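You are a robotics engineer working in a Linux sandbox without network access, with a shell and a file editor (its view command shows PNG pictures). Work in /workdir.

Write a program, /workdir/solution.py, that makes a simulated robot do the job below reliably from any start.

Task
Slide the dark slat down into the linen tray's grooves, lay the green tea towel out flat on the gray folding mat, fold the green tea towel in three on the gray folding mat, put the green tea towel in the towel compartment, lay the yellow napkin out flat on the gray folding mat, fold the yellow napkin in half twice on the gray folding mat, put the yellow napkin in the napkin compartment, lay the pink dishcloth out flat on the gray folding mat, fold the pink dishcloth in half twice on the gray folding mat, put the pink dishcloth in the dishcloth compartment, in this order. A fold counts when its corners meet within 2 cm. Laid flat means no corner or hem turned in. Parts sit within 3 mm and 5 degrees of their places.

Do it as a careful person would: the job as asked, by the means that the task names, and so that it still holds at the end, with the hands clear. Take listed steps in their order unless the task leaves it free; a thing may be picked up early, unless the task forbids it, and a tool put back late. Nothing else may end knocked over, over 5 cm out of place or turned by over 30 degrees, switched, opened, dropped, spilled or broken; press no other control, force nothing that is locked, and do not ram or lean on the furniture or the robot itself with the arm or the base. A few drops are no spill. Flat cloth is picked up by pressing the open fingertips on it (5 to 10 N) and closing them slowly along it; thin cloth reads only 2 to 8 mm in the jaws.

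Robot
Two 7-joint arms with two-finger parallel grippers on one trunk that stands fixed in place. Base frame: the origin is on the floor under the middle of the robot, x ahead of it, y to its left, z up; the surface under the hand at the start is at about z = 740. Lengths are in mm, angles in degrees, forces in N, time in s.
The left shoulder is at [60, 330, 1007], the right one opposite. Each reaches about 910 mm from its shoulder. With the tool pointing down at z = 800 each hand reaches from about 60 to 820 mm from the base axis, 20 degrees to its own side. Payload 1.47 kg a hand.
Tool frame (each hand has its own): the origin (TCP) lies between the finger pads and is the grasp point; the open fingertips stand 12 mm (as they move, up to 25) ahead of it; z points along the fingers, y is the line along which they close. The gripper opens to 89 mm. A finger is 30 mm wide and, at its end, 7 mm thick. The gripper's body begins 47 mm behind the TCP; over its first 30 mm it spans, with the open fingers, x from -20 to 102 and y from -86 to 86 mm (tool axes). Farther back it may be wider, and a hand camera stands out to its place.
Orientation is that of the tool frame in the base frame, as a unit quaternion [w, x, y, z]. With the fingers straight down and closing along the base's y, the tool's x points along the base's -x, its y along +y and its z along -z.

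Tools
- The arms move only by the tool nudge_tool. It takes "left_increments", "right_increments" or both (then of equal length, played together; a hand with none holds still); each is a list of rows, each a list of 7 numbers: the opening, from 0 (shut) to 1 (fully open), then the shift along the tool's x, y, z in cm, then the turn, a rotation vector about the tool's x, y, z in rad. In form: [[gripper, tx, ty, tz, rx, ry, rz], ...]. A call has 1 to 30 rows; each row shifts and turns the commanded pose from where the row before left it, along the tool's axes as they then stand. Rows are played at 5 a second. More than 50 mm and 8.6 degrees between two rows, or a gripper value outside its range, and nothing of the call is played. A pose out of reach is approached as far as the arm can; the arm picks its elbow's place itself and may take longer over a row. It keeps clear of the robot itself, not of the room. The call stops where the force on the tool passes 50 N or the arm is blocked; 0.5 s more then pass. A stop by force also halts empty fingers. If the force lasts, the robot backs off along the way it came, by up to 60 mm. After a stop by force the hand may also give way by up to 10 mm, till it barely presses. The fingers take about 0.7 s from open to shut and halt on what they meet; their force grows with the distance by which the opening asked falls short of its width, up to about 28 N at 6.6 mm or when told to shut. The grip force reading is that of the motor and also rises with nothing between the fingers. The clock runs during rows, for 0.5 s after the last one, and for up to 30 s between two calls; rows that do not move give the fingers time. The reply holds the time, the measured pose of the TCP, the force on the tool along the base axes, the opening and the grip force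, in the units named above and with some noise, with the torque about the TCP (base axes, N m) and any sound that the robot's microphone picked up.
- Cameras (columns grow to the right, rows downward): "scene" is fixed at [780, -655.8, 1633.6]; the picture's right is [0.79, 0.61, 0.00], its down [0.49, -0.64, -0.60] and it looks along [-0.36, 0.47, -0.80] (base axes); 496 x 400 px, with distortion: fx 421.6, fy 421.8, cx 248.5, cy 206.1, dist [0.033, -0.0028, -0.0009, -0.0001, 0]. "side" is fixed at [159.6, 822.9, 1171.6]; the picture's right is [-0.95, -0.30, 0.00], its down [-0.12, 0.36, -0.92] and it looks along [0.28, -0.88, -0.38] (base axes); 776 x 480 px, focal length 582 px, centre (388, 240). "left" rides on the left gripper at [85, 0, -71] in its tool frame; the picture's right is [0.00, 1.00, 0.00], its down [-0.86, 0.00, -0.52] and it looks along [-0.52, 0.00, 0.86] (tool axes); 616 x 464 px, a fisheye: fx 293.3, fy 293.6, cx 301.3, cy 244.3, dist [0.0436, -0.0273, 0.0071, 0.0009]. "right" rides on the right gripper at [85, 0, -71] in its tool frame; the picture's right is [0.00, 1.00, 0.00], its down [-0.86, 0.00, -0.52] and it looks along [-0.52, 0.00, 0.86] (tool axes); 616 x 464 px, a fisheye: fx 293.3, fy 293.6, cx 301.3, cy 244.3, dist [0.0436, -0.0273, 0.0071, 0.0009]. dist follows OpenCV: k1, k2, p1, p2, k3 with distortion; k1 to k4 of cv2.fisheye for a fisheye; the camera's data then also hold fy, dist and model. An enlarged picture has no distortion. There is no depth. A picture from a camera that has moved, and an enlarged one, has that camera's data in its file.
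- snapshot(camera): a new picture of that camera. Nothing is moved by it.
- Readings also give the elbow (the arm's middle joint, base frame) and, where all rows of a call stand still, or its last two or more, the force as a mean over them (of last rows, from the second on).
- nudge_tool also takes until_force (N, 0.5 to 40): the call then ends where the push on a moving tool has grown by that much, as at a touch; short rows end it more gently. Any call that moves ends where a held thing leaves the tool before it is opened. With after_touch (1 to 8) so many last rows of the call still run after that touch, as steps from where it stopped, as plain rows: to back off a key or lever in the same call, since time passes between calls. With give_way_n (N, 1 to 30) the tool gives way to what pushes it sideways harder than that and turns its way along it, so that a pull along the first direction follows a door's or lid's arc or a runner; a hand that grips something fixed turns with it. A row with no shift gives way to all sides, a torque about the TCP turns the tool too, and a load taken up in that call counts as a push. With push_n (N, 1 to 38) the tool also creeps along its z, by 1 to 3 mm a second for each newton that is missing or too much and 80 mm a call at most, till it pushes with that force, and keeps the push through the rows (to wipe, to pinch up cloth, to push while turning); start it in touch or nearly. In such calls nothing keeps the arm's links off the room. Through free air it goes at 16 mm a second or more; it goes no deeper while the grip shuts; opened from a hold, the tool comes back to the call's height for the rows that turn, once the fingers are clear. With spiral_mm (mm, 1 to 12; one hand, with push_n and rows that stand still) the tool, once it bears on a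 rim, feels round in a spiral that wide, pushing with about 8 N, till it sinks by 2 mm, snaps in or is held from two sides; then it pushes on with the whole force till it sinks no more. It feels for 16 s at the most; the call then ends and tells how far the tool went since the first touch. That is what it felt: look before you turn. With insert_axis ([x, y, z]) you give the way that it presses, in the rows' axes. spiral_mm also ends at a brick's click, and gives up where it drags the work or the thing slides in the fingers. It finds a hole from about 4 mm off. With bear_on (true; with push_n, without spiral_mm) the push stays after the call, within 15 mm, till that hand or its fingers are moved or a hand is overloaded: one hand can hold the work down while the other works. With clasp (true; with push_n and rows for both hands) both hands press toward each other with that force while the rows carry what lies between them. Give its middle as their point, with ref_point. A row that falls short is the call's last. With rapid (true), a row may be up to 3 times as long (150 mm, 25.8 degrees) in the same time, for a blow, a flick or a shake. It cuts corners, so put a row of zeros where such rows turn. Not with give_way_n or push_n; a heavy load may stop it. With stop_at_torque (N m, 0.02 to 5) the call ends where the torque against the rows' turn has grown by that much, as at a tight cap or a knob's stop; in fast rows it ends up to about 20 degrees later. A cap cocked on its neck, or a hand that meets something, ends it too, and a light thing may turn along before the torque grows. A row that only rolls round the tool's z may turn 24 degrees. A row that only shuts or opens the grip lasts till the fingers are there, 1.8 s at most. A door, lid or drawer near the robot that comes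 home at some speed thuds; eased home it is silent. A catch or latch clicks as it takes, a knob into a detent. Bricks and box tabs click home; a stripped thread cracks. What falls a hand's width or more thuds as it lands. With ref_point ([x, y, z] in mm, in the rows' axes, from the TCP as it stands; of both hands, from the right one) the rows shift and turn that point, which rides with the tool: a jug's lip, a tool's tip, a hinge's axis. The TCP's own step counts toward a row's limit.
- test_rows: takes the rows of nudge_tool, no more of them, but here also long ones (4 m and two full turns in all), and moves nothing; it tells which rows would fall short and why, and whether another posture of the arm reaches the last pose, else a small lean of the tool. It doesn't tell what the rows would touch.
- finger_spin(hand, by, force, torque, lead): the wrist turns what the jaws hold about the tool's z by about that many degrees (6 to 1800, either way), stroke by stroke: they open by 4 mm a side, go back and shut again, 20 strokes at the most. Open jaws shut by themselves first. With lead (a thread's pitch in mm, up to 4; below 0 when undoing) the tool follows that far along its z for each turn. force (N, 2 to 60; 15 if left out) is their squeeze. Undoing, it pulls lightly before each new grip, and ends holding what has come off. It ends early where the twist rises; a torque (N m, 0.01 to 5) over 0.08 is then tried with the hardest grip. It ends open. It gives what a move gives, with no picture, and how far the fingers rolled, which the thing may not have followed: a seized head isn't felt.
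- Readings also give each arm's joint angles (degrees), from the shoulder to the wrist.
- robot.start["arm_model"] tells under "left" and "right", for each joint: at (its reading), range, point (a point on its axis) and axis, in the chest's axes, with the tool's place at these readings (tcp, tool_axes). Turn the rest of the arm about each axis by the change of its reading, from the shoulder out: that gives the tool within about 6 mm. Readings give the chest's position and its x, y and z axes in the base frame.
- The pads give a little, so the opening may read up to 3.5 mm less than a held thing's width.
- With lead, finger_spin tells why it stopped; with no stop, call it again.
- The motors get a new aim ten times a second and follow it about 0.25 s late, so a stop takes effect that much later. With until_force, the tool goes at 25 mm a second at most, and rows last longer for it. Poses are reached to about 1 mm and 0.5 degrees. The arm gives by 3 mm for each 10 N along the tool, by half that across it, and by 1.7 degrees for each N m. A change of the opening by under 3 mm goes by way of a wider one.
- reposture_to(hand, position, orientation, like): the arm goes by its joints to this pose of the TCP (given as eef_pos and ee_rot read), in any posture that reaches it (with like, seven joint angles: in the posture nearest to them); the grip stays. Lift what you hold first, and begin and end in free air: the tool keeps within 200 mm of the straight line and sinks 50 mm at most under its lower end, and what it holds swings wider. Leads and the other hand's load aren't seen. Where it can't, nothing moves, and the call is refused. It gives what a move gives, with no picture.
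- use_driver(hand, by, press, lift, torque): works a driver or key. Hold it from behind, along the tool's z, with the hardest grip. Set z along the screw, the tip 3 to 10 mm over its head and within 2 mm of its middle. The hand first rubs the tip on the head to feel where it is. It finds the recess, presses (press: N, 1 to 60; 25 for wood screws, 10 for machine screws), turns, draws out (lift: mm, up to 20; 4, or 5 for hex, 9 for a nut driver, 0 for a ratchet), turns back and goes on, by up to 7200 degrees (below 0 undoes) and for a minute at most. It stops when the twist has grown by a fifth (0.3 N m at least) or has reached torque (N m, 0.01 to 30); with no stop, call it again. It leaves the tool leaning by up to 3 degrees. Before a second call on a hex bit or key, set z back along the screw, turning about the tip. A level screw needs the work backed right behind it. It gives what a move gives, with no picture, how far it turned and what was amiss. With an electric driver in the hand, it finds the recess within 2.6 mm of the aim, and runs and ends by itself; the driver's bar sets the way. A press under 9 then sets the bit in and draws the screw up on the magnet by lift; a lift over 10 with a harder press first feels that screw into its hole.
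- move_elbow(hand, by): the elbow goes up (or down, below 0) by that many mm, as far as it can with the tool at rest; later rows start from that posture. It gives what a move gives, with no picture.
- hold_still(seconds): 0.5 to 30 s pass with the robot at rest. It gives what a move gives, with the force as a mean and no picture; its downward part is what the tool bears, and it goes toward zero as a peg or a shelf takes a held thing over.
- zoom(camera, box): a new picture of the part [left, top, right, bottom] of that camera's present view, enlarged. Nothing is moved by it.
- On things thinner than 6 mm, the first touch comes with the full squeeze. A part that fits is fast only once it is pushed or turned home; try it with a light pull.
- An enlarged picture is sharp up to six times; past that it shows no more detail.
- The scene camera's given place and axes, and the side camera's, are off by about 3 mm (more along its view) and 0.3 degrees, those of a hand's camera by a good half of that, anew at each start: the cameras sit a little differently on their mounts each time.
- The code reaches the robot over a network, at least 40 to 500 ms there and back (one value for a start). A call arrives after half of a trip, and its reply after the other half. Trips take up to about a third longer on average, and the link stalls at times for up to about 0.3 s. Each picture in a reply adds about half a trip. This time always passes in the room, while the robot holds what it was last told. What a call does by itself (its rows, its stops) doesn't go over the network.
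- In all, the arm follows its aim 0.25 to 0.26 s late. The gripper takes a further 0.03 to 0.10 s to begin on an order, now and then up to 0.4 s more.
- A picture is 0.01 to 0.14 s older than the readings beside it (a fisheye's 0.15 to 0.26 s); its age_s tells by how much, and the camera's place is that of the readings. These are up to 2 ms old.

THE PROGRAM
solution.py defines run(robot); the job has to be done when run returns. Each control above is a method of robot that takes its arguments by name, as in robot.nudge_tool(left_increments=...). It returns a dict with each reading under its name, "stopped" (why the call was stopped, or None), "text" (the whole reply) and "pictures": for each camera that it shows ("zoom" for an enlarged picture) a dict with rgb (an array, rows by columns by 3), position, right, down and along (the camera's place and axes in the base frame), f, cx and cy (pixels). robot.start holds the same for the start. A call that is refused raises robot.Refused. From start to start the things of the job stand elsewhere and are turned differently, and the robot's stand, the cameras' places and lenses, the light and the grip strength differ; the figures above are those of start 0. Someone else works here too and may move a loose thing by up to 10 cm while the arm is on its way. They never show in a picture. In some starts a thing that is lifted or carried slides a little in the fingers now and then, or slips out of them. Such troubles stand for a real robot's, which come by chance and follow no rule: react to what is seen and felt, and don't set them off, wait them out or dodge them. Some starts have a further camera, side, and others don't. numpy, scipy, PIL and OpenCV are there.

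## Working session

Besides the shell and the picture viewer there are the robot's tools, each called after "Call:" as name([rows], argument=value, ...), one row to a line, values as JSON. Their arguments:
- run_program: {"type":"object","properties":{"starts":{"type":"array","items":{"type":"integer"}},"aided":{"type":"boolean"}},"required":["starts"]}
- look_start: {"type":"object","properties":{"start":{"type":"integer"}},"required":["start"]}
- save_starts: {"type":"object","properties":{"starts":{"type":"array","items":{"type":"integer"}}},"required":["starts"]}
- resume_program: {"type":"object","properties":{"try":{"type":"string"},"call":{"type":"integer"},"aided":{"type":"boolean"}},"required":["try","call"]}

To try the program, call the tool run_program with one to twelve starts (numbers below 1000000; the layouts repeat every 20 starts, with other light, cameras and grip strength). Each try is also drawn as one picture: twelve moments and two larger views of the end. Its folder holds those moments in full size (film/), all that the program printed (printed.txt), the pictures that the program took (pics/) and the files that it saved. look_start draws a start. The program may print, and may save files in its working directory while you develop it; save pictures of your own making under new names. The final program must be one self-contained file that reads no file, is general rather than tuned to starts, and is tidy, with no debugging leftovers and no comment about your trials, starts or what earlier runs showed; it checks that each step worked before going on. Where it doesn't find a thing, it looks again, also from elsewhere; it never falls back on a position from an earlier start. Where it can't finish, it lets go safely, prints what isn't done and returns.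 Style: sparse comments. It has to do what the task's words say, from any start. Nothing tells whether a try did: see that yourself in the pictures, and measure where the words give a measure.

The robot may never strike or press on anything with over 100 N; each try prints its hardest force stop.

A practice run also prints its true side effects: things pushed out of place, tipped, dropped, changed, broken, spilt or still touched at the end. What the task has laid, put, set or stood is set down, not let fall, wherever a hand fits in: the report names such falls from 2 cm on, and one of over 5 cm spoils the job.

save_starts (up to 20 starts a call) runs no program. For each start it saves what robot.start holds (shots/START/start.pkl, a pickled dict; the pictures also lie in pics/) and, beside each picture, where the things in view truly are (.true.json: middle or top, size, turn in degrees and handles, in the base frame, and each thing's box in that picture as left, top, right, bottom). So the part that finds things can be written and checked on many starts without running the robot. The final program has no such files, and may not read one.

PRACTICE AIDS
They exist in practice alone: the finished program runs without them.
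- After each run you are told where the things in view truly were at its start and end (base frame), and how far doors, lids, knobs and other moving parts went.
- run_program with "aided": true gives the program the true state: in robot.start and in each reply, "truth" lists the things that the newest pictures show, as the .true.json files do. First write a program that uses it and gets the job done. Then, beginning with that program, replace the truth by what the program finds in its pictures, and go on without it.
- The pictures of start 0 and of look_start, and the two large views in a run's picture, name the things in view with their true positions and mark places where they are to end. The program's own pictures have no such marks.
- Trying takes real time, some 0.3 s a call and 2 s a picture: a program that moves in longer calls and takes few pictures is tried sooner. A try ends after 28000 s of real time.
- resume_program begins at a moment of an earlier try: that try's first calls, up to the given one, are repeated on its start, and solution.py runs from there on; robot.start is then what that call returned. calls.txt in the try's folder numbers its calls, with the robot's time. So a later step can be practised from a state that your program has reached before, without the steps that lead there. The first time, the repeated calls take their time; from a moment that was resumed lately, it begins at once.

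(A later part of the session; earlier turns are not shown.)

```bash
cd /workdir; cat dev/p3_hold.py dev/p4_bench.py dev/p5_slat.py
```

```text
# Balls that enclose a hand: tool x, tool y, height above the fingertips, radius.
BULK = np.array([[0, 0, 85, 45], [0, 25, 105, 40], [0, -25, 105, 40], [0, 0, 150, 45],
                 [85, 0, 95, 22], [0, 0, 200, 52], [0, 0, 265, 55]], float)


def clearance(poses):
    left, right = (tcp + (BULK[:, :3] * [1, 1, -1] + [0, 0, TIP]) @ axes.T
                   for tcp, axes in (p.frame() for p in poses.values()))
    return (np.linalg.norm(left[:, None] - right, axis=2) - BULK[:, 3:] - BULK[:, 3]).min()


def sag(pose):
    """How much lower than their middle the leaning fingertips reach."""
    return 15.0 * abs(math.sin(math.radians(pose.lean @ heading(pose.yaw))))


def track(*stages):
    return {h: [stage[h] for stage in stages] for h in stages[0]}


def crossed(places):
    """Whether the nearer hand is so far on the other's side that the arms would meet."""
    return len(places) == 2 and any(
        SIDE[h] * p[1] < -190 and p[0] < places[OTHER[h]][0] + 40 and SIDE[h] * (p[1] - places[OTHER[h]][1]) < 130
        for h, p in places.items())


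class Hold:
    """One or two pinches on a line of a cloth; `way` is the bearing from the cloth's body toward that line."""

    def __init__(self, spots, way, ridges=None):
        self.spots, self.hands = spots, list(spots)
        self.centre = np.mean(list(spots.values()), axis=0)
        self.gap, self.line, self.base = 0.0, way + 90, {}
        if len(spots) == 2:
            self.gap = dist(*spots.values())
            self.line = 90 + wrap(bearing(spots["left"] - spots["right"]) - 90)
        self.flip = math.copysign(90, wrap(way - self.line))
        self.way = self.line + self.flip
        self.twist = {h: float(np.clip(wrap(ridges[h] - self.line, 180), -45, 45)) if ridges else 0.0 for h in spots}

    @classmethod
    def pairs(cls, spots, way, ridges=None):
        """Both ways to share two spots between the hands."""
        return [cls({h: spots[i] for h, i in zip(HANDS, order)}, way,
                    ridges and {h: ridges[i] for h, i in zip(HANDS, order)}) for order in ((0, 1), (1, 0))]

    def line_for(self, way):
        near = 90 if self.gap else self.line
        return near + wrap(way - self.flip - near)

    def places(self, centre, line, gap=None):
        half = heading(line) * (self.gap if gap is None else gap) / 2
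        return {h: centre + SIDE[h] * half for h in self.hands}

    def suit(self, goals, level=True):
        """Turns the hands so that the wrists can follow to the goals (centre, way); gives the strain of that."""
        stages = [(self.spots, self.line)]
        stages += [(self.places(centre, self.line_for(way)), self.line_for(way)) for centre, way in goals]
        if self.gap and any(abs(line - 90) > 110 or crossed(places) for places, line in stages):
            return math.inf
        turns = [[(max(abs(wrist_turn(h, places[h], line + base)) for places, line in stages), base)
                  for base in range(-720, 721, 180)] for h in self.hands]
        best = math.inf, None
        for choice in itertools.product(*(sorted(t)[:2] for t in turns)):
            self.base = {h: base for h, (_, base) in zip(self.hands, choice)}
            turn, poses = max(choice)[0], self.grips(44, level=level)
            if poses and turn < 160:
                strain = max(turn - 100, 0) ** 2 / 20 + turn / 20 + sum(np.linalg.norm(p.lean) for p in poses.values())
                best = min(best, (strain, self.base), key=lambda option: option[0])
        self.base = best[1]
        reach = max(dist(xy, SHOULDER[h][:2]) for places, _ in stages for h, xy in places.items())
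        return best[0] + 0.3 * max(reach - 700, 0) + 0.1 * abs(stages[-1][1] - self.line)

    def steer(self, centre, way):
        """For one hand: of the turn toward that way, keeps as much as the wrist can make."""
        hand = self.hands[0]
        turn = wrist_turn(hand, centre, self.line_for(way) + self.base[hand])
        self.base[hand] += float(np.clip(wrap(turn), -130, 130)) - turn

    def apart(self, poses, level):
        """Leans the hands away from each other till they are clear; None if that is not enough."""
        for tilt in range(0, 23, 2):
            out = {}
            for h, p in poses.items():
                ridge = heading(p.yaw - self.base[h])
                out[h] = reaching(h, p.but(lean=p.lean - SIDE[h] * ridge * tilt), ridge if level else None)
            if not self.gap or clearance(out) > 14:
                return out
        return None

    def grips(self, opening, lean=0.0, level=True):
        for share in (1.0, 0.6, 0.3, 0.0):
            poses = {h: Pose(*xy, MAT_Z, self.line + share * self.twist[h] + self.base[h],
                             *(-lean * heading(self.way)), opening) for h, xy in self.spots.items()}
            if share and any(abs(wrist_turn(h, p.xy, p.yaw)) > 140 for h, p in poses.items()):
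                continue
            poses = self.apart(poses, level)
            if poses:
                return poses
        return None

    def poses(self, centre, z, way, gap=None, lean=(0.0, 0.0), level=False):
        line = self.line_for(way)
        places = self.places(centre, line, gap)
        poses = self.apart({h: Pose(*xy, z, line + self.base[h], *lean) for h, xy in places.items()}, level)
        if not poses:
            raise Setback("the hands would meet")
        return poses


def easiest(holds, goals, level=True):
    """The hold that strains the arms least on the way to the goals."""
    strains = [hold.suit(goals, level) for hold in holds]
    if min(strains) == math.inf:
        raise Setback("the hands cannot reach round the cloth")
    return holds[int(np.argmin(strains))]


def rectangle(points, foot, size):
    """A level block over a patch of points, with its long side along its y and its x away from the robot."""
    centre, sides, angle = cv2.minAreaRect(points.astype(np.float32))
    return Box.level(centre, foot, wrap(angle + 90 * (sides[0] > sides[1]), 180), size)


class Bench:
    """What the hand cameras have shown of the mat, the tray and the loose things."""
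    GROOVE, DIVIDER = 169.0, -15.0  # along the tray from its middle, toward the end with the slat

    def __init__(self, rig):
        self.rig, self.white = rig, {}
        self.mat = self.tray = None
        self.slat_end, self.napkin_inner = 1, True
        self.plans = []

    def view(self, hand):
        picture = self.rig.snapshot(hand)
        if hand not in self.white:
            self.white[hand] = white_of(picture)
        return picture, clear_part(picture, self.rig.aim[hand].w), self.white[hand]

    @staticmethod
    def above(hand, xy, z=1040.0):
        """The pose that puts the hand's camera over a place."""
        return reaching(hand, Pose(xy[0] - 70, xy[1], z, SIDE[hand] * 180, 12, 0, FULL_OPEN))

    def parked(self, hand, out=0.0):
        return Pose(400, SIDE[hand] * (330 + out) - 40, 980, SIDE[hand] * 180, w=self.rig.aim[hand].w)

    def overview(self, attempt=0):
        """Looks at the whole bench with both hands, from other places at each attempt."""
        x, y = ((590, 190), (520, 300), (640, 150))[attempt % 3]
        self.rig.travel({h: self.above(h, (x, SIDE[h] * y - 70)) for h in HANDS}, rest=1)
        views = [self.view(h) for h in HANDS]
        for h in HANDS:
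            self.rig.tidy_arm(h)
        self.plans = [Plan(view, (550, -50), (620, 1200), 762, 2.0) for view in views]
        return views

    def survey(self):
        for attempt in range(3):
            views = self.overview(attempt)
            self.tray, self.mat = self.locate("tray", TRAY_SIZE), self.locate("mat", MAT_SIZE)
            if self.tray and self.mat:
                break
        else:
            raise Setback("the tray or the mat is not in sight")
        nearest = lambda at: min(views, key=lambda view: dist(view[0]["position"], at))
        ends = {end: self.tray.at(y=end * self.GROOVE) for end in (1, -1)}
        self.slat_end = max(ends, key=lambda end: self.ribs(nearest(ends[end]), self.tray, end)[1])
        inner, outer = (self.lettering(nearest(box.centre), box) for box in self.compartments()[1:])
        self.napkin_inner = inner > outer
        log("SURVEY", self.tray.xy.round(1), round(self.tray.yaw, 1), self.mat.xy.round(1), round(self.mat.yaw, 1), self.slat_end, round(inner, 1), round(outer, 1))  # DEV

    def locate(self, name, size):
        patches = [patch for plan in self.plans for patch in plan.patches(name, 0.15 * size[0] * size[1])[:1]]
        for points in [np.vstack(patches), *patches] if patches else ():
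            box, match = rectangle(points, TABLE_Z, size).fitted(self.plans, name, (8, 8, 0, 0, 0, 2), 3)
            if match > 0.8:
                return box
        return None

    def recheck_tray(self, view):
        """Follows the tray if the view shows that it was moved."""
        plan = Plan(view, self.tray.centre, (420, 940), 762, 2.0)
        tray, match = self.tray.fitted([plan], "tray", (8, 8, 0, 0, 0, 1))
        log("TRAY", (tray.xy - self.tray.xy).round(1), round(tray.yaw, 1), round(match, 2))  # DEV
        if match > 0.85 and np.abs(tray.corners() - self.tray.corners()).max() > 9:
            self.tray = tray

    def ribs(self, view, tray, end):
        """How far along the tray the groove in its far wall is, by the bright tops of its ribs, and how clearly."""
        wall = TRAY_SIZE[0] / 2 - WALL
        plan = Plan(view, tray.at(wall, end * self.GROOVE), (80, 80), RIM_Z, 0.5)
        along = end * self.GROOVE + np.arange(-28, 28.1, 0.25)
        offset = np.abs(np.arange(-15, 15.1, 0.25))
        tops, sides = np.abs(offset - 8.3) < 1.9, (offset < 4.2) | (offset > 12.4)
        best = 0.0, end * self.GROOVE
        for inset in np.arange(0.5, 6, 0.5):
            strip = [[tray.at(wall - inset - k, y)[:2] for y in along] for k in (-1.5, 0, 1.5)]
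            profile = np.log(plan.sample(plan.light, strip).mean(0) + 4)
            answer = np.convolve(profile, tops / tops.sum() - sides / sides.sum(), "valid")
            best = max(best, (answer.max(), along[60 + answer.argmax()]))
        return best[::-1]

    @staticmethod
    def lettering(view, box):
        """The height of the label in a compartment; the shorter word has the taller letters."""
        plan = Plan(view, box.centre, (240, 240), TRAY_FLOOR)
        cells = [[box.at(x, y)[:2] for y in range(-55, 56)] for x in range(-55, 56)]
        strokes = np.abs(np.diff(np.log(plan.sample(plan.light, cells) + 4), axis=1)).mean(1)
        strokes = np.maximum(strokes - np.median(strokes), 0)
        return strokes[strokes > 0.25 * strokes.max()].sum() / (strokes.max() + 1e-9)

    def compartments(self):
        """The long compartment, then the small ones from the inner to the outer."""
        end = TRAY_SIZE[1] / 2 - WALL / 2
        walls = self.slat_end * np.array([-end, self.DIVIDER, self.GROOVE, end])
        return [Box.level(self.tray.at(y=(a + b) / 2)[:2], TRAY_FLOOR, self.tray.yaw,
                          (TRAY_SIZE[0] - 2 * WALL, abs(b - a) - WALL, RIM_Z - TRAY_FLOOR))
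                for a, b in zip(walls, walls[1:])]

    def compartment(self, name):
        return self.compartments()[0 if name == "green" else 1 if (name == "yellow") == self.napkin_inner else 2]

    def floor(self, xy):
        if self.tray.covers(xy, -WALL):
            return TRAY_FLOOR
        return MAT_Z if self.mat.covers(xy, 10) else TABLE_Z

    def overlap(self, pose):
        """How far the lowered fingers of a hand that is outside the tray reach over its near wall."""
        x, y = self.tray.local(pose.xy)
        if abs(y) > TRAY_SIZE[1] / 2 + 25 or self.tray.covers(pose.xy, -WALL):
            return -1.0
        ridge = np.abs(heading(pose.yaw - self.tray.yaw))
        behind = -40 * np.tan(np.radians(pose.lean)) @ heading(self.tray.yaw)
        return x + max(behind, 0) + ridge @ [15, pose.w / 2 + 12] + TRAY_SIZE[0] / 2 + 5

    def off_tray(self, poses):
        return {h: p.but(xy=p.xy - heading(self.tray.yaw) * max(self.overlap(p), 0)) for h, p in poses.items()}


def framed(hand, tcp, axes, width):
    """The pose of that tool frame, with the wrist as near to its middle as it can be."""
    return pose_of(tcp, axes, width, -wrist_turn(hand, tcp[:2], 0.0))


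def aimed(hand, tips, fingers, closing, width):
    """The pose with the fingers and their closing along those lines, whichever way round turns the wrist less."""
    poses = [framed(hand, tips - TIP * fingers, np.column_stack([np.cross(y, fingers), y, fingers]), width)
             for y in (closing, -closing)]
    return min(poses, key=lambda p: abs(wrist_turn(hand, p.xy, p.yaw)))


def carrying(hand, pose, held, goal):
    """The pose that brings a block, held as it is at this pose, to the goal."""
    tcp, axes = pose.frame()
    turn = goal.axes @ held.axes.T
    return framed(hand, goal.centre + turn @ (tcp - held.centre), turn @ axes, pose.w)


def backed(pose, by, **fields):
    """The pose drawn back along its fingers."""
    return Pose(*(np.array(pose[:3]) - by * pose.frame()[1][:, 2]), *pose[3:]).but(**fields)


class Slat:
    """Takes the slat from wherever it is and slides it down into the tray's grooves."""
    HALF, TILT = SLAT_SIZE[0] / 2, 4.0
    ENTRY = RIM_Z - TRAY_FLOOR

    def __init__(self, bench):
        self.bench, self.rig = bench, bench.rig

    def seat(self, tray=None, along=None):
        tray = tray or self.bench.tray
        along = self.bench.slat_end * Bench.GROOVE if along is None else along
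        return Box(tray.at(y=along, z=TRAY_FLOOR - TABLE_Z + (SLAT_SIZE[2] - TRAY_SIZE[2]) / 2), tray.axes, SLAT_SIZE)

    def install(self):
        for attempt in range(7):
            try:
                if attempt:
                    self.bench.overview(attempt - 1)
                slat, hand = self.find()
                if not self.in_grooves(slat):
                    hand, held = self.take(hand, slat)
                    self.insert(hand, held)
                if self.settled(hand):
                    return True
            except Setback as e:
                log("SETBACK slat", e)  # DEV
                self.let_go()
        return False

    def let_go(self):
        """Opens the hands, after lowering the slat to the mat if one of them still has it."""
        for h in HANDS:
            if self.rig.aim[h].w < 1 and self.rig.width(h) > 4:
                low = Pose(*self.bench.mat.xy, MAT_Z + 5, SIDE[h] * 180)
                self.rig.move({h: [backed(self.rig.aim[h], 60), low.but(up=90)], OTHER[h]: self.bench.parked(OTHER[h])})
                self.rig.move({h: low}, step=5, until_force=4)
            p = self.rig.aim[h].but(w=min(self.rig.width(h) + 25, FULL_OPEN))
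            self.rig.move({h: [p, p, backed(p, 70)]})

    def find(self):
        """The slat's pose, from a view on each side of it, and the hand that looked."""
        seen = [p for plan in self.bench.plans for p in plan.patches("slat", 600)
                if 110 < np.linalg.norm(np.ptp(p, axis=0)) < 260 and self.bench.mat.local(p.mean(0))[0] > -150]
        for patch in sorted(seen, key=lambda p: abs(np.linalg.norm(np.ptp(p, axis=0)) - 190))[:3]:
            centre = patch.mean(0)
            along = np.linalg.svd(patch - centre, full_matrices=False)[2][0]
            hand = "left" if centre[1] > 60 else "right"
            plans = []
            for side in (1, -1):
                self.rig.travel({hand: self.bench.above(hand, centre + side * 105 * perp(along) + [30, 0], 930),
                                 OTHER[hand]: self.bench.parked(OTHER[hand], 60)}, rest=1)
                plans.append(Plan(self.bench.view(hand), centre, (360, 360), 765))
            parts = [min(found, key=lambda p: dist(p.mean(0), centre))
                     for found in (plan.patches("slat", 900) for plan in plans) if found]
            if len(parts) < 2:
                continue
            rough = Box.level(np.mean([p.mean(0) for p in parts], axis=0), 745, bearing(along), SLAT_SIZE)
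            tries = [rough.moved((0, 0, -0.2 * abs(roll), roll, 0, 0)).fitted(plans, "slat", (8, 8, 10, 15, 8, 6), 1)
                     for roll in (0, 45, -45, 90)]
            slat, match = max(tries, key=lambda t: t[1])[0].fitted(plans, "slat", (3, 3, 4, 6, 3, 2))
            log("FIND", slat.centre.round(1), round(slat.yaw, 1), slat.axes[2].round(2), round(match, 2), [round(t[1], 2) for t in tries])  # DEV
            if match > 0.65:
                if abs(slat.axes[2, 2]) > 0.985:
                    slat = Box.level(slat.xy, slat.centre[2] - SLAT_SIZE[2] / 2, slat.yaw, SLAT_SIZE)
                return slat, hand
        raise Setback("the slat is not in sight")

    def in_grooves(self, slat):
        offset = self.seat().axes.T @ (slat.centre - self.seat().centre)
        return (np.abs(offset) < (7, 7, 20)).all() and abs(slat.axes[:, 1] @ self.seat().axes[:, 1]) > 0.995

    def edge_grip(self, hand, slat, depth):
        """The grip on the middle of the upper edge, leaning so that the grooves are in easy reach."""
        up = slat.axes[:, 2] * np.sign(slat.axes[2, 2])
        grip = aimed(hand, slat.centre + up * (SLAT_SIZE[2] / 2 - depth), -up, slat.axes[:, 1], 30.0)
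        along = grip.frame()[1][:, 0]
        lean = math.radians(12)
        grip = aimed(hand, np.array(grip[:3]), along * math.sin(lean) - up * math.cos(lean), slat.axes[:, 1], 30.0)
        return grip, Box(slat.centre, np.column_stack([along, np.cross(up, along), up]), SLAT_SIZE)

    def take(self, hand, slat):
        """Grips the slat by its upper edge; gives the hand that has it and its pose there."""
        rig = self.rig
        if abs(slat.axes[2, 1]) > abs(slat.axes[2, 2]):
            return self.hand_over(hand, slat)
        for _ in range(3):
            grip, held = self.edge_grip(hand, slat, 32 if slat.axes[2, 2] > 0.99 else 20)
            rig.travel({hand: backed(grip, 85)}, rest=1)
            rig.tidy_arm(hand)
            again, match = slat.fitted([Plan(self.bench.view(hand), slat.centre, (300, 300), 780)], "slat", (3, 3, 0, 0, 0, 1))
            log("HOVER", (again.xy - slat.xy).round(1), round(match, 2))  # DEV
            if match < 0.45:
                raise Setback("the slat was moved")
            if abs((again.centre - slat.centre) @ slat.axes[:, 1]) < 6:
                break
            slat = again
        rig.go({hand: backed(grip, 42)})
        rig.go({hand: grip}, step=5, until_force=6)
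        self.close(hand, SLAT_SIZE[1])
        grip = rig.aim[hand]
        rig.go({hand: [grip.but(up=18), grip.but(up=RIM_Z + 22 - slat.corners()[:, 2].min())]}, step=[9, 30])
        return hand, held._replace(centre=held.centre + [0, 0, rig.aim[hand].z - grip.z])

    def close(self, hand, width):
        self.rig.go({hand: self.rig.aim[hand].but(w=0)}, rest=1)
        log("GRIP", self.rig.width(hand), self.rig.force(hand))  # DEV
        if not width - 4 < self.rig.width(hand) < width + 2:
            self.rig.go({hand: self.rig.aim[hand].but(w=min(self.rig.width(hand) + 20, FULL_OPEN))})
            raise Setback("the fingers missed the slat")

    def hand_over(self, giver, slat):
        """Lifts a lying slat by its two edges and passes it to the other hand."""
        rig, taker = self.rig, OTHER[giver]
        up = slat.axes[:, 1] * np.sign(slat.axes[2, 1])
        along = aimed(giver, slat.centre, -up, slat.axes[:, 2], 0.0).frame()[1][:, 0]
        ends = [slat.centre + along * side * 48 for side in (1, -1)]
        grips = [aimed(giver, end - up * 10, -up, slat.axes[:, 2], 68.0) for end in ends]
        grip = min(grips, key=lambda g: max(self.bench.overlap(g), 0) - 0.3 * g.z - (g is grips[0]))
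        rig.travel({giver: backed(grip, 90)}, rest=1)
        rig.tidy_arm(giver)
        rig.go({giver: backed(grip, 26)})
        if rig.move({giver: grip}, step=3, until_force=4):
            rig.go({giver: backed(rig.measured(giver), tip_lead(50) - tip_lead(68) + 0.5)})
        self.close(giver, SLAT_SIZE[2])
        grip = rig.aim[giver]
        across = np.cross(up, along) * SIDE[taker]
        held = Box(slat.centre, np.column_stack([along, np.cross(across, along), across]), SLAT_SIZE)
        shown = Box.level(self.bench.mat.xy, 830, 0, SLAT_SIZE).moved((0, 0, 0, -45 * SIDE[taker], 0, 0))
        take, shown = self.edge_grip(taker, shown, 30)
        rig.go({giver: [backed(grip, 20), backed(grip, 80)]}, step=[10, 30])
        rig.go({giver: carrying(giver, grip, held, shown), taker: backed(take, 110, w=40)}, step=40)
        rig.go({taker: backed(take, 40, w=40)})
        rig.go({taker: take.but(w=40)}, step=5, until_force=6)
        self.close(taker, SLAT_SIZE[1])
        p = rig.aim[giver].but(w=72)
        rig.go({giver: [p, backed(p, 2), backed(p, 110)]})
        rig.travel({giver: self.bench.parked(giver)})
        return taker, shown

    def side_pose(self, hand):
        """Where a hand's camera looks at the slat's face in the grooves."""
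        out = SIDE[hand] * self.bench.tray.axes[:2, 1]
        return Pose(*self.seat().at(-12, SIDE[hand] * 160)[:2], 850, self.bench.tray.yaw + SIDE[hand] * 90,
                    *(-50 * out), FULL_OPEN)

    def from_side(self, hand, lift):
        """The slat's offset along itself, its height over its seat and its tilt, against the tray in one picture."""
        plan = Plan(self.bench.view(hand), self.seat().centre, (360, 640), 790)
        tray, _ = self.bench.tray.fitted([plan], "tray", (3, 3, 3, 0, 0, 1))
        seat = self.seat(tray)
        slat, match = seat.moved((0, 0, lift, 0, 0, 0)).fitted([plan], "slat", (5, 0, 5, 0, 3, 0), 3)
        shift, _, height = seat.axes.T @ (slat.centre - seat.centre)
        log("SIDE %.1f %.1f tilt %.1f match %.2f" % (shift, height, -math.degrees(math.asin(slat.axes[2, 0])), match), (tray.centre - self.bench.tray.centre).round(1))  # DEV
        return shift, height, -math.degrees(math.asin(slat.axes[2, 0])), match

    def line_up(self, hand, grip, held):
        """Brings the slat over the grooves; gives the seat and the slat's pose in the hand as the cameras show them."""
        rig, bench, other = self.rig, self.bench, OTHER[hand]
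        for _ in range(3):
            beside = self.seat().moved((-50, SIDE[hand] * 45, self.ENTRY + 20, 0, 0, 0))
            rig.go({hand: carrying(hand, grip, held, beside), other: backed(self.side_pose(other), 50)}, step=40, rest=1)
            view = bench.view(hand)
            tray, match = bench.tray.fitted([Plan(view, beside.centre, (460, 800), 775, 1.5)], "tray", (6, 6, 0, 0, 0, 1))
            moved = np.abs(tray.corners() - bench.tray.corners()).max() > 12
            log("FRONT", (tray.xy - bench.tray.xy).round(1), round(tray.yaw, 2), round(match, 2))  # DEV
            if not moved:
                break
            bench.tray = tray
        along, clearness = bench.ribs(view, tray, bench.slat_end)
        there = Box(beside.centre + rig.measured(hand).frame()[0] - rig.aim[hand].frame()[0], beside.axes, SLAT_SIZE)
        shown, match = there.fitted([Plan(view, beside.centre, (260, 80), 840, 0.5)], "slat", (3, 2, 3, 0, 0, 0))
        aside = (shown.centre - there.centre) @ there.axes[:, 1] if match > 0.5 else 0.0
        log("RIBS %.1f %.2f aside %.1f %.2f" % (along, clearness, aside, match), "y", round(tray.at(y=along - aside)[1], 1))  # DEV
        seat = self.seat(tray, along - aside)
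        over = seat.moved((0, 0, self.ENTRY + 15, 0, 0, 0))
        rig.go({hand: carrying(hand, grip, held, over), other: self.side_pose(other)}, step=30, rest=2)
        shift, height, tilt, match = self.from_side(other, self.ENTRY + 15)
        if match < 0.5:
            raise Setback("the slat is not where the fingers should have it")
        error = seat.axes.T @ np.subtract(rig.measured(hand)[:3], rig.aim[hand][:3])
        return seat, rig.aim[hand], seat.moved((shift - error[0], 0, height - error[2], 0, tilt, 0))

    def insert(self, hand, held):
        """Dips the far end into its groove, moves it to the wall, levels the slat and pushes it down."""
        rig = self.rig
        grip = rig.aim[hand]
        for aside in (0.0, 0.0, 1.5, -1.5, 3.0, -3.0):
            seat, grip, held = self.line_up(hand, grip, held)

            def at(shift, depth, tilt=0.0):
                slat = seat.moved((0, 0, 0, 0, tilt, 0))
                corner = seat.at(self.HALF + shift, aside, self.ENTRY - depth - SLAT_SIZE[2] / 2)
                slat = slat._replace(centre=slat.centre + corner - slat.at(self.HALF, 0, -SLAT_SIZE[2] / 2))
                return carrying(hand, grip, held, slat)

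            rig.go({hand: at(-2, -4, self.TILT)}, step=8)
            if not self.feel(hand, at(-2, 6.5, self.TILT), 2.0, 3.0):
                self.feel(hand, at(4.5, 6.5, self.TILT), 1.0, 2.0)
                shift = np.subtract(rig.measured(hand)[:3], at(0, 6.5, self.TILT)[:3]) @ seat.axes[:, 0] - 0.6
                log("WALL %.1f" % shift)  # DEV
                rig.go({hand: at(shift, 6.5, 2.6)})
                if not self.feel(hand, [at(shift, 6.5), at(shift, 12)], 1.5, 4.0, turn=0.5) \
                        and self.push_home(hand, at(shift, self.ENTRY)):
                    p = rig.aim[hand].but(w=28)
                    return rig.go({hand: [p, p.but(up=2), p.but(up=80)]})
            log("BLOCKED", np.round(rig.measured(hand)[:3], 1), rig.force(hand), rig.last[hand + "_moment"])  # DEV
            rig.go({hand: rig.aim[hand].but(z=grip.z)}, step=10)
        raise Setback("the slat does not enter the grooves")

    def feel(self, hand, path, step, force, turn=8.0):
        """A slow move with the slat; tells whether it met something."""
        why = self.rig.move({hand: path}, step=step, turn=turn, until_force=force)
        if self.rig.width(hand) < 3:
            raise Setback("the slat slipped out")
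        return bool(why)

    def push_home(self, hand, home):
        for force in (7, 10, 14):
            self.feel(hand, home.but(up=-3), 4.0, force)
            log("HOME %.1f" % (self.rig.measured(hand).z - home.z), self.rig.force(hand))  # DEV
            if self.rig.measured(hand).z < home.z + 3.5:
                return True
            home = home.but(xy=home.xy + 0.7 * unit(self.rig.force(hand)[:2]))
        return self.rig.measured(hand).z < home.z + 8

    def settled(self, hand):
        """Checks from the side that the slat is down, and presses on its top if it is not."""
        rig, other = self.rig, OTHER[hand]
        top = Pose(*self.seat().xy, TRAY_FLOOR + SLAT_SIZE[2], self.bench.tray.yaw + SIDE[hand] * 180, 8, 0)
        for _ in range(3):
            rig.travel({hand: top.but(up=75), other: self.side_pose(other)}, rest=1)
            shift, height, tilt, match = self.from_side(other, 0.0)
            if match < 0.6 or abs(shift) > 6 or height < 4 and abs(tilt) < 1.5:
                break
            rig.go({hand: top.but(up=height + 14)})
            rig.move({hand: top.but(up=-2)}, step=3, until_force=10)
        rig.travel({hand: top.but(up=160), other: backed(self.side_pose(other), 150)})
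        return match >= 0.6 and abs(shift) <= 6 and height < 4 and abs(tilt) < 1.5
```

```bash
cd /workdir; cat dev/p6_fingers.py dev/p7_cloth.py dev/p8_run.py
```

```text
class Fingers:
    """Ways to take hold of cloth on the bench and to let go of it."""

    def __init__(self, bench):
        self.bench, self.rig = bench, bench.rig

    def lowered(self, pose, cloth):
        return pose.but(z=self.bench.floor(pose.xy) + tip_lead(pose.w) + sag(pose) + cloth)

    def press(self, low, force, hover=True):
        """Sets the fingertips down; gives the poses at which they press with that force."""
        rig = self.rig
        if hover:
            for h in set(HANDS) - set(low):
                if dist(rig.aim[h][:3], self.bench.parked(h)[:3]) > 130:
                    rig.travel({h: self.bench.parked(h)})
            rig.travel({h: p.but(up=90) for h, p in low.items()})
        rig.go({h: [p.but(up=12), p.but(up=-0.5)] for h, p in low.items()}, step=[45, 6], rest=2)
        for _ in range(4):
            light = [h for h in low if rig.force(h)[2] < 2]
            if not light:
                break
            rig.go({h: rig.aim[h].but(up=-2 * (h in light)) for h in low}, rest=2)
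        log("PRESS", [(h, round(rig.force(h)[2], 1)) for h in low])  # DEV
        return {h: rig.aim[h].but(up=0.3 * (rig.force(h)[2] - force)) for h in low}

    def pinch(self, grips, layers=1, push=None):
        """Gathers the cloth into a ridge; with `push`, one finger stays put and the other shoves the edge to it."""
        rig, steps = self.rig, 4 if push is None else 5
        low = {h: self.lowered(p, (layers + 1) / 2) for h, p in self.bench.off_tray(grips).items()}

        def closing(p, k):
            shut, last = min(k / steps, 1), k > steps
            shift = heading(p.yaw) * 1.5 * (k % 2) if push is None else push * (p.w / 2 * shut + 1.2 * last)
            return p.but(xy=p.xy + shift, w=p.w * (1 - (k - 1) / steps),
                         up=tip_lead(p.w * (1 - shut)) - tip_lead(p.w) + 0.8 * last)

        for attempt in range(2):
            down = self.press(low, 9, hover=not attempt)
            rig.go({h: [closing(p, k) for k in range(1, steps + 2)] for h, p in down.items()}, rest=1)
            log("PINCH", [(h, rig.width(h)) for h in low])  # DEV
            low = {h: p.but(w=p.w + 10) for h, p in low.items() if rig.width(h) < 0.7}
            if not low:
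                return
            rig.go({h: p.but(up=12) for h, p in low.items()}, rest=1)
        raise Setback("the fingers closed on nothing")

    def check(self, hands):
        if min(self.rig.width(h) for h in hands) < 0.6:
            raise Setback("the cloth slipped out")

    def smooth_open(self, hands, way, opening, layers=1):
        """Presses the ridge down and opens, so that the front finger strokes the cloth out that way."""
        rig, ahead = self.rig, heading(way)
        down = {h: self.lowered(rig.aim[h], layers - 1) for h in hands}
        rig.go(down, step=5, rest=2)
        paths = {}
        for h, p in down.items():
            p = p.but(up=0.3 * (rig.force(h)[2] - 6))
            end = p.but(xy=p.xy + ahead * (opening / 2 + 1.5), w=opening, up=tip_lead(opening))
            paths[h] = [p.but(xy=p.xy + ahead * opening * k / 10, w=opening * (k - 1) / 5, up=tip_lead(opening * k / 5))
                        for k in range(1, 6)] + [end, end.but(up=15), end.but(up=80)]
        rig.go(paths)

    def tip_over(self, hands, way, layers):
        """Opens just above the cloth and moves on, so that the ridge falls that way and becomes the crease."""
        strokes = (2, 0, 12), (8, 0, 24), (20, 0, 24), (36, 2, 24), (39, 20, 24), (36, 80, 24)
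        down = {h: self.lowered(self.rig.aim[h], 3 + 1.5 * layers) for h in hands}
        self.rig.go({h: [p.but(xy=p.xy + heading(way) * on, up=up, w=w) for on, up, w in strokes]
                     for h, p in down.items()})

    def slide(self, grips, shifts):
        """Draws the cloth along under the pressing fingertips."""
        down = self.press({h: self.lowered(p, 2.0) for h, p in self.bench.off_tray(grips).items()}, 6)
        ends = self.bench.off_tray({h: p.but(xy=p.xy + shifts[h]) for h, p in down.items()})
        self.rig.go({h: [down[h], p, p.but(up=12), p.but(up=80)] for h, p in ends.items()}, step=[9, 16, 15, 45])


class Cloth:
    """One cloth's way from its heap over the mat into its compartment."""
    RIDGE = 44.0  # cloth gathered for a crease

    def __init__(self, bench, name):
        self.bench, self.rig, self.mat, self.name = bench, bench.rig, bench.mat, name
        self.fingers = Fingers(bench)
        self.length, self.width = CLOTHS[name]
        self.oblong = self.length > self.width
        self.place = None  # where to look for it
        self.led = None  # bearing of the hem that led in the last lay; it tends to roll under
        self.area_to_beat = 0.0

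    def put_away(self):
        """Works till the cloth lies folded in its compartment; every step is checked and redone if need be."""
        steps = [self.fold_in_three, self.stow] if self.oblong else [self.halve, self.quarter, self.stow]
        done = None
        for _ in range(40):
            try:
                shape = self.look()
                done = next((n for n in ((0,) if done is None else (done + 1, done, 0))
                             if (self.is_stowed(shape) if n == len(steps) else self.is_folded(shape, n))), None)
                log("STATE", self.name, done, round(self.rig.last["time_s"]))  # DEV
                if done == len(steps):
                    self.save("STOWED")  # DEV
                    return True
                if self.rig.last["time_s"] > DEV_LIMIT: break  # DEV
                if done is not None: self.close_up(shape)  # DEV
                (self.flatten if done is None else steps[done])(shape)
            except Setback as e:
                log("SETBACK", e); print(round(self.rig.last["time_s"]), self.name, str(e)[:70])  # DEV
                self.put_down()
        return False

    def look(self):
        bench, rig = self.bench, self.rig
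        for attempt in range(4):
            if self.place is None:
                bench.overview(attempt)
                masks = [(plan.cloth_mask(self.name), plan) for plan in bench.plans]
                mask, plan = max(masks, key=lambda m: m[0].sum())
                if not mask.any():
                    continue
                self.place = plan.place(ndimage.center_of_mass(mask))
            hand = "left" if self.place[1] > 60 else "right"
            rig.travel({hand: bench.above(hand, self.place), OTHER[hand]: bench.parked(OTHER[hand])}, rest=1)
            view = bench.view(hand)
            for h in HANDS:
                rig.tidy_arm(h)
            plan = Plan(view, self.place + [30, 0], (460, 680), MAT_Z + 2)
            mask = plan.cloth_mask(self.name)
            self.shot = plan, hand, view[0]  # DEV
            if not mask.any():
                self.place = None
                continue
            shape = Shape(plan, mask)
            log("LOOK", self.name, "area", shape.area, shape.whole, shape.quad.lengths.round(), "misfit %.1f" % shape.quad.misfit, shape.quad.centre.round(), "yaw %.0f" % wrap(bearing(shape.quad.sides[0]), 90))  # DEV
            if shape.whole and dist(shape.centre, self.place) < 190 or attempt > 1:
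                bench.recheck_tray(view)
                return shape
            self.place = shape.centre
        raise Setback("the cloth is not in sight")

    def excess(self, shape, length, width):
        """By how much the outline's four sides are longer than they should be."""
        sides = shape.quad.lengths
        return np.roll(sides, int(sides[0] + sides[2] < sides[1] + sides[3])) - sorted((length, width))[::-1] * 2

    def is_flat(self, shape):
        excess = self.excess(shape, self.length, self.width)
        scale = np.clip(max(excess[::2].mean(), excess[1::2].mean()), -3, 4)
        return shape.quad.misfit < 7.5 and excess.min() > scale - 8 and excess.max() < 15

    def off_mat(self, shape):
        return (np.abs(self.mat.local(shape.quad.corners)) - np.array(MAT_SIZE[:2]) / 2).max(0)

    def folded_size(self, folds):
        if self.oblong:
            return self.length / 3, self.width
        return self.length / 2, self.width / folds

    def is_folded(self, shape, folds):
        """Layers that miss each other make the outline larger than a true fold's."""
        if not folds:
            return self.is_flat(shape) and self.off_mat(shape).max() < 10
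        excess = self.excess(shape, *self.folded_size(folds))
        return shape.quad.misfit < 12 and excess.min() > -14 and excess.max() < (14 if self.oblong else 10)

    def is_stowed(self, shape):
        excess = self.excess(shape, *self.folded_size(2))
        return shape.quad.misfit < 14 and excess.min() > -19 and excess.max() < 17 \
            and self.bench.compartment(self.name).covers(shape.line, 4).all()

    def put_down(self):
        """Lays on the mat whatever still hangs from a hand, and frees the hands."""
        rig = self.rig
        self.led = None
        holding = [h for h in HANDS if rig.aim[h].w < 1 and rig.width(h) > 0.6 and rig.aim[h].z > RIM_Z + 15]
        try:
            if holding:
                return self.trail_from(max(holding, key=lambda h: rig.aim[h].x))
        except Setback:
            for h in holding:
                rig.move({h: rig.aim[h].but(xy=self.mat.xy, z=MAT_Z + 60)} if rig.width(h) > 0.6 else {h: rig.aim[h]})
        rig.move({h: [p.but(w=40, up=3), p.but(w=40, z=max(p.z, 900))] for h, p in rig.aim.items()})

    # Laying flat

    def flatten(self, shape):
        self.place = self.mat.xy
        if self.is_flat(shape):
            axis = int(np.argmax(self.off_mat(shape)))
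            offset = self.mat.local(shape.quad.centre)[axis]
            return self.pull(shape, self.mat.yaw + 90 * axis + 180 * (offset > 0), max(abs(offset), 8))
        if self.led is not None and shape.area > max(0.8 * self.length * self.width, self.area_to_beat):
            far = min(self.room_ahead(shape, self.led + 180), 80)
            if far > 22:
                self.area_to_beat = shape.area + 600
                return self.pull(shape, self.led + 180, far)
        pair = self.best_pair(shape) if self.mat.covers(shape.centre, 20) else None
        self.led, self.area_to_beat = None, 0.0
        self.lay_by_pair(*pair) if pair else self.drag(shape)

    def room_ahead(self, shape, way):
        ahead = heading(way)
        front = ((shape.quad.corners - self.mat.xy) @ ahead).max()
        room = np.abs(ahead @ self.mat.axes[:2, :2]) @ MAT_SIZE[:2] / 2 + 16 - front
        if ahead @ self.bench.tray.axes[:2, 0] > 0.7:
            room = min(room, -self.bench.tray.local(shape.quad.corners)[:, 0].max() - TRAY_SIZE[0] / 2 - 5)
        return room

    def pull(self, shape, way, far):
        """Slides the cloth by the side that faces that way, which unrolls a hem that lies under the other side."""
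        c = shape.quad.facing(way)
        along = unit(c[1] - c[0])
        ahead = -perp(along)
        spots = [c[0] + (c[1] - c[0]) * share - ahead * 20 for share in (0.11, 0.89)]
        self.save("pull %d" % far, spots)  # DEV
        hold = easiest(Hold.pairs(spots, bearing(ahead)), [(np.mean(spots, axis=0) + ahead * far, bearing(ahead))], False)
        aside = np.clip((self.mat.xy - shape.quad.centre) @ along, -0.25 * far, 0.25 * far)
        turn = np.clip(math.radians(wrap(way - bearing(ahead))), -(0.3 * far + 8) / hold.gap, (0.3 * far + 8) / hold.gap)
        self.fingers.slide(hold.grips(8, level=False), {h: ahead * far + along * aside + turn * perp(xy - hold.centre)
                                                        for h, xy in hold.spots.items()})

    def finger_room(self, shape, pose):
        """How far the open fingers stay from everything but this cloth."""
        ridge = heading(pose.yaw)
        prints = np.array([pose.xy + ridge * a + perp(ridge) * b * (pose.w / 2 + 8)
                           for a in (-15, 0, 15) for b in (-1, 0, 1)])
        if self.bench.tray.covers(pose.xy):
            return 10.0 if any(box.covers(prints, -7).all() for box in self.bench.compartments()) else -50.0
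        return min(shape.plan.sample(shape.room, prints).min(), 5 - self.bench.overlap(pose))

    def drag(self, shape):
        """Picks the cloth up by its best corner and trails it onto the mat."""
        spots = [(0.25 + t.squareness, t.at + t.inward * 26, -t.inward) for t in shape.tips]
        for i in range(0, len(shape.line), 40):
            out = -perp(unit(shape.line[(i + 12) % len(shape.line)] - shape.line[i - 12]))
            spots.append((0.0, shape.line[i] - out * 28, out))
        options = []
        for (worth, spot, out), hand in itertools.product(spots, HANDS):
            hold = Hold({hand: spot}, bearing(out))
            strain = hold.suit([])
            if strain < math.inf and self.mat.local(spot)[0] > -155:
                crowded = max(8 - self.finger_room(shape, hold.grips(36)[hand]), 0)
                options.append((worth - strain / 100 - crowded / 8 + SIDE[hand] * (spot[1] - self.mat.xy[1]) / 2000, hold))
        if not options:
            raise Setback("the cloth is out of reach")
        hold = max(options, key=lambda option: option[0])[1]
        self.save("drag", hold.spots.values())  # DEV
        self.fingers.pinch(hold.grips(36))
        self.rig.go(hold.poses(hold.centre, MAT_Z + 0.6 * math.hypot(self.length, self.width), hold.way))
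        self.trail(hold)

    def trail_from(self, hand):
        """Lets go with the other hand and trails the cloth with this one."""
        rig, other = self.rig, OTHER[hand]
        rig.go({other: rig.aim[other].but(w=40, up=3)}, rest=2)
        rig.travel({other: self.bench.parked(other, 190).but(up=70)})
        hold = Hold({hand: rig.aim[hand].xy}, self.mat.yaw - 90 * SIDE[hand])
        hold.base[hand] = rig.aim[hand].yaw - hold.line
        self.trail(hold)

    def trail(self, hold):
        hand = hold.hands[0]
        way, hang = self.mat.yaw - 90 * SIDE[hand], math.hypot(self.length, self.width) - 30
        end = self.mat.xy + heading(way) * min(hang / 2 - 15, 205)
        hold.steer(self.mat.xy, way)
        self.place = self.mat.xy
        self.rig.travel({OTHER[hand]: self.bench.parked(OTHER[hand], 150)})
        self.lay(hold, end - heading(way) * (hang + (10 if self.oblong else 50)), end, way, hang)
        self.fingers.smooth_open([hand], way, 44)

    def pair_options(self, shape):
        """Pairs of pinches that are likely to lie on one hem: worth, spots, ridges, outward bearing, whether sure."""
        line, count = shape.line, len(shape.line)
        spot = lambda tip, k, margin: tip.at + tip.edges[k] * 20 + perp(tip.edges[k]) * (1 - 2 * k) * margin
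        for a in (t for t in shape.tips if t.squareness > 0.3):
            for k, turn in enumerate((1, -1)):
                run = min(a.runs[k] - 40, int(self.length) - 20)
                if run >= 130:
                    i = a.index + turn * run
                    hem = unit(line[(i + turn * 12) % count] - line[(i - turn * 12) % count])
                    yield (a.squareness * (0.8 + 0.7 * run / self.width),
                           [spot(a, k, 25), line[i % count] + perp(hem) * turn * 25],
                           [bearing(a.edges[k]), bearing(hem)], bearing(-perp(a.edges[k]) * turn), False)
            for b in shape.tips:
                if not (130 < dist(a.at, b.at) < 1.1 * self.length and 0.25 < b.squareness <= a.squareness):
                    continue
                chord = unit(b.at - a.at)
                ka, kb = int(np.argmax(np.dot(a.edges, chord))), int(np.argmin(np.dot(b.edges, chord)))
                turn = 1 - 2 * ka
                run, out = (b.index - a.index) * turn % count, -perp(chord) * turn
                bulge = np.abs((shape.span(a.index, a.index + run * turn) - a.at) @ out).max()
                fit = math.exp(-(min(abs(run / self.length - 1), abs(run / self.width - 1)) / 0.1) ** 2 - (bulge / 25) ** 2)
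                between = any(t.squareness > 0.5 and 0 < (t.index - a.index) * turn % count < run for t in shape.tips)
                worth, sure = math.sqrt(a.squareness * b.squareness) * (1.7 + 2 * fit - 0.9 * between), fit > 0.5
                if sure and self.led is not None and heading(self.led) @ out > -0.7:
                    worth -= 0.9
                yield (worth, [spot(a, ka, 20 if sure else 25), spot(b, kb, 20 if sure else 25)],
                       [bearing(a.edges[ka]), bearing(b.edges[kb])], bearing(out), sure)

    def best_pair(self, shape):
        best, choice = 0.4, None
        for worth, spots, ridges, out, sure in sorted(self.pair_options(shape), key=lambda option: -option[0])[:6]:
            if worth < best or self.mat.local(spots)[:, 0].min() < -153:
                continue
            for turn, order in itertools.product((-90, 90, None), (0, 1)):
                hold = Hold.pairs(spots, out, ridges)[order]
                across = self.mat.yaw + 90 + hold.flip
                if (turn is None) != (hold.gap > 290) and (self.oblong or turn is not None):
                    continue
                way = across if turn is None else self.mat.yaw + turn
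                ways = {way, across} if self.oblong else {way}
                strain = hold.suit([(centre, w) for w in ways for centre in self.course(hold, w, 40)])
                value = worth - (strain + (0 if self.oblong or turn else 25)) / 100
                if value > best and min(self.finger_room(shape, p) for p in hold.grips(35).values()) > -9:
                    best, choice = value, (hold, way, sure)
        if choice: self.save("%.1f %d %s" % (best, choice[1], choice[2]), choice[0].spots.values())  # DEV
        return choice

    def course(self, hold, way, front):
        """Where the held line starts and ends when the cloth is laid that way, leaving room to pull it back."""
        turn, half = wrap(way - self.mat.yaw), MAT_SIZE[0] / 2
        if abs(turn) < 45:
            return self.mat.at(-half - 51, 25)[:2], self.mat.at(half - 45, 25)[:2]
        if abs(turn) > 135:
            return self.mat.at(half + 39, 35)[:2], self.mat.at(-half + 14, 35)[:2]
        end = self.mat.at(min(0, half - 20 - hold.gap / 2))[:2] + heading(way) * (self.length / 2 - front + 30)
        return end - heading(way) * (self.length - front + 45), end

    def stretch(self, hold, centre, z, way, limit):
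        """Moves the hands apart till the cloth between them is taut; tells whether it is."""
        taut = self.rig.move(hold.poses(centre, z, way, gap=max(limit, hold.gap + 20)), step=6, until_force=2.5)
        hold.gap = dist(self.rig.aim["left"].xy, self.rig.aim["right"].xy) - 3
        log("STRETCH", round(hold.gap), bool(taut), self.rig.width("left"), self.rig.width("right"))  # DEV
        self.fingers.check(HANDS)
        return bool(taut)

    def lay_by_pair(self, hold, way, sure):
        """Lifts the cloth by two points, stretches it and draws it over the mat."""
        rig, diagonal = self.rig, math.hypot(self.length, self.width)
        opening, margin = (32, 20) if sure else (38, 25)
        self.fingers.pinch(hold.grips(opening))
        z, across = MAT_Z + 0.8 * self.width, self.mat.yaw + 90 + hold.flip
        centre = self.mat.at(-6, np.clip(self.mat.local(hold.centre)[1], -50, 80))[:2]
        facing = way if not self.oblong else across if abs(hold.line - 90) <= 60 else hold.way
        rig.go(track(hold.poses(hold.centre, MAT_Z + 70, hold.way), hold.poses(centre, z, facing, gap=hold.gap - 4)))
        self.fingers.check(HANDS)
        wide = self.oblong and facing == across
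        if not self.stretch(hold, centre, z, facing, diagonal if wide else 300) and self.oblong and not wide:
            rig.go(hold.poses(self.mat.xy, z + 50, across))
            self.stretch(hold, self.mat.xy, z + 50, across, diagonal)
        if hold.gap > 280 and not self.oblong:
            hand = "left" if rig.aim["left"].x > rig.aim["right"].x - 50 else "right"
            rig.go(hold.poses(centre, MAT_Z + 330, facing, gap=200))
            return self.trail_from(hand)
        way = across if hold.gap > 290 else way
        front = margin + opening / 2
        self.lay(hold, *self.course(hold, way, front), way, (self.width if way == across else self.length) - front + 3)
        self.fingers.smooth_open(HANDS, way, opening + 4)
        self.led = way

    def lay(self, hold, start, end, way, hang):
        """Draws hanging cloth down onto the mat, its low end first."""
        ahead, turn = heading(way), abs(wrap(way - self.mat.yaw))
        at = lambda centre, height, **how: hold.poses(centre, MAT_Z + height, way, **how)
        if turn < 45:
            first, second = at(start, hang + 25, lean=-25 * ahead), at(start, hang - 45, lean=-25 * ahead)
        elif turn > 135:
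            first, second = at(start, hang + 60), at(start + ahead * 15, hang - 10)
        else:
            first, second = at(start, hang + 22), at(start + ahead * 70, hang - 30)
        self.rig.go(first, rest=1)
        self.fingers.check(hold.hands)
        last = {h: p.but(up=sag(p)) for h, p in at(end, 7, level=True).items()}
        self.rig.go(track(second, at(end - ahead * 35, 30), last), step=[35, 40, 20])

    # Folding and stowing

    def crease_hold(self, shape, way, share, goals):
        """Two pinches on the line across the cloth that lies that share of it from its back."""
        c = shape.quad.facing(way)
        a, b = c[3] + (c[0] - c[3]) * share, c[2] + (c[1] - c[2]) * share
        along = unit(b - a)
        self.save("crease", [a, b])  # DEV
        return easiest(Hold.pairs([a + along * 20, b - along * 20], bearing(-perp(along))), goals)

    def fold_in_three(self, shape):
        """Carries the line a third from the back to the front edge; the cloth falls into three layers."""
        way = self.mat.yaw + 90
        c = shape.quad.facing(way)
        front, third = (c[0] + c[1]) / 2, (dist(c[0], c[3]) + dist(c[1], c[2])) / 6
        hold = self.crease_hold(shape, way, 0.339, [(front, way)])
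        ahead, rise = heading(hold.way), third - self.RIDGE / 2
        crease = hold.centre + ahead * third
        at = lambda centre, height: hold.poses(centre, MAT_Z + height, hold.way)
        self.fingers.pinch(hold.grips(self.RIDGE))
        self.rig.go(track(at(hold.centre + ahead * 25, 60), at(crease - ahead * 20, rise + 12),
                          at(crease + ahead * 10, rise + 12)), rest=1)
        self.fingers.check(HANDS)
        self.rig.go(track(at(crease + ahead * rise * 0.5, rise * 0.8), at(crease + ahead * rise * 0.85, rise * 0.4),
                          at(front - ahead * (self.RIDGE / 2 + 4), 8)), step=25)
        self.fingers.tip_over(HANDS, hold.way, 3)

    def halve(self, shape):
        """Lifts the cloth by its middle line, so that the halves hang together, and lays it down again."""
        way, hang = self.mat.yaw - 90, (self.length - self.RIDGE) / 2
        end = self.mat.xy + heading(way) * (hang - self.length / 4)
        start = end - heading(way) * (hang + 60)
        hold = self.crease_hold(shape, way, 0.5, [(start, way), (end, way)])
        self.fingers.pinch(hold.grips(self.RIDGE))
        self.rig.go(hold.poses(hold.centre, MAT_Z + self.length / 2, hold.way))
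        self.lay(hold, start, end, way, hang)
        self.fingers.tip_over(HANDS, way, 2)

    def take_edge(self, shape, side, hand, overlap, layers, goal):
        """Pinches all layers at the middle of a side and lifts them; gives the hold and how far the cloth hangs."""
        edge, out, length = shape.edge(side)
        opening = overlap + 6
        hold = easiest([Hold({hand: edge - out * (overlap - opening / 2)}, bearing(out))], [goal])
        self.save("edge %d" % overlap, hold.spots.values())  # DEV
        self.fingers.pinch(hold.grips(opening, 2 + 0.8 * layers), layers, -out)
        hang = length - overlap
        self.rig.go(hold.poses(hold.centre - out * hang * 0.75, MAT_Z + hang * 0.8 + 20, hold.way))
        return hold, hang

    def quarter(self, shape):
        """Hangs the strip from one end, lays its lower half down backward and brings the held end over it."""
        way, overlap = self.mat.yaw - 90, VAR["o"]
        ahead = heading(way)
        hold, hang = self.take_edge(shape, self.mat.yaw + 180, "right", overlap, 2, (self.mat.xy, way))
        at = lambda centre, height: hold.poses(centre, MAT_Z + height, way)
        free_end = self.mat.xy + ahead * (hang + overlap) / 4
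        back, end = free_end - ahead * (hang - 3), free_end - ahead * overlap
        self.rig.go(at(free_end + ahead * 60, hang + 20), rest=1)
        self.fingers.check(hold.hands)
        self.rig.go(track(at(free_end - ahead * 35, hang - 35), at(back + ahead * 25, 35), at(back, 22)), step=[35, 40, 20])
        radius = dist(back, end) / 2
        self.rig.go(track(*[at((back + end) / 2 - ahead * radius * math.cos(t), 22 - 13 * t / math.pi + radius * math.sin(t))
                            for t in np.linspace(0.4, math.pi, 8)]))
        self.fingers.smooth_open(hold.hands, way, overlap + 4, 3)

    def stow(self, shape):
        box = self.bench.compartment(self.name)
        hand = "left" if box.xy[1] > 60 else "right"
        if self.oblong:
            side, way, overlap, layers, lead = self.mat.yaw + 180, box.yaw - 90 * self.bench.slat_end, VAR["to"], 3, 40
        else:
            side, way, overlap, layers, lead = self.mat.yaw + 90, box.yaw, VAR["so"], 4, VAR["lead"]
        ahead = heading(way)
        hold, hang = self.take_edge(shape, side, hand, overlap, layers, (box.xy, way))
        at = lambda centre, height: hold.poses(centre, TRAY_FLOOR + height, way)
        end = box.xy + ahead * (hang - overlap) / 2
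        start = end - ahead * (hang + lead)
        self.rig.go(track(hold.poses(self.rig.aim[hand].xy, TRAY_FLOOR + hang + 70, hold.way), at(start, hang + 70)), rest=1)
        self.fingers.check([hand])
        self.place = box.xy
        self.rig.go(track(at(start + ahead * lead * 0.45, hang + 6), at(end - ahead * 30, 45), at(end, 10)), step=25)
        self.fingers.smooth_open([hand], way, overlap, layers)

    def save(self, text, spots=()):  # DEV
        plan = self.shot[0]; im = np.clip(plan.rgb, 0, 255).astype(np.uint8)[:, :, ::-1].copy()  # DEV
        for q in spots: cv2.circle(im, tuple(int(v) for v in plan.cell(q)[::-1]), 7, (0, 0, 255), 2)  # DEV
        cv2.putText(im, "%d %s" % (len(SAVED), text), (5, 50), 0, 1.4, (255, 0, 0), 3)  # DEV
        cv2.imwrite("top%02d.jpg" % len(SAVED), im); log("SAVE", len(SAVED), text); SAVED.append(text)  # DEV
        if text == "STOWED": self.close_up(None)  # DEV

    def close_up(self, shape):  # DEV
        if shape is not None and shape.area > 0.6 * self.length * self.width: return  # DEV
        if shape is not None and not self.oblong and shape.area > 0.35 * self.length * self.width: return  # DEV
        at = self.place if shape is None else shape.centre; u, v = project(self.shot[2], [*at, 745]); r = 125 if self.oblong else 85  # DEV
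        z = self.rig.robot.zoom(camera=self.shot[1], box=[int(max(u - r, 0)), int(max(v - r, 0)), int(u + r), int(v + r)])["pictures"]["zoom"]  # DEV
        cv2.imwrite("near%02d_%s.jpg" % (len(SAVED), "end" if shape is None else "fold"), z["rgb"][:, :, ::-1])  # DEV


NAMES = {"green": "green tea towel", "yellow": "yellow napkin", "pink": "pink dishcloth"}
SAVED, VAR, DEV_LIMIT = [], {}, 700  # DEV


def run(robot):
    rng = np.random.default_rng(int(abs(robot.start["left_eef_pos"][0] * 10 + robot.start["pictures"]["left"]["position"][1] * 100)))  # DEV
    VAR.update(o=int(rng.choice([36, 44])), so=int(rng.choice([44, 52])), to=int(rng.choice([36, 44])), lead=int(rng.choice([14, 35]))); log("VAR", VAR)  # DEV
    rig = Rig(robot)
    bench = Bench(rig)
    jobs = [("sliding the slat into the grooves", Slat(bench).install)]
    jobs += [("folding and putting away the " + NAMES[name], lambda name=name: Cloth(bench, name).put_away())
             for name in CLOTHS]
    try:
        bench.survey()
        while jobs and jobs[0][1]():
            print(round(rig.last["time_s"]), "done", jobs[0][0][-12:])  # DEV
            jobs.pop(0)
    except (Setback, robot.Refused) as e:
        print("Stopped:", e)
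    rig.move({h: [p.but(w=max(p.w, 40), up=2), p.but(w=max(p.w, 40), z=max(p.z, 900)), bench.parked(h).but(w=FULL_OPEN)]
              for h, p in rig.aim.items()})
    for what, _ in jobs:
        print("Not done:", what)
```

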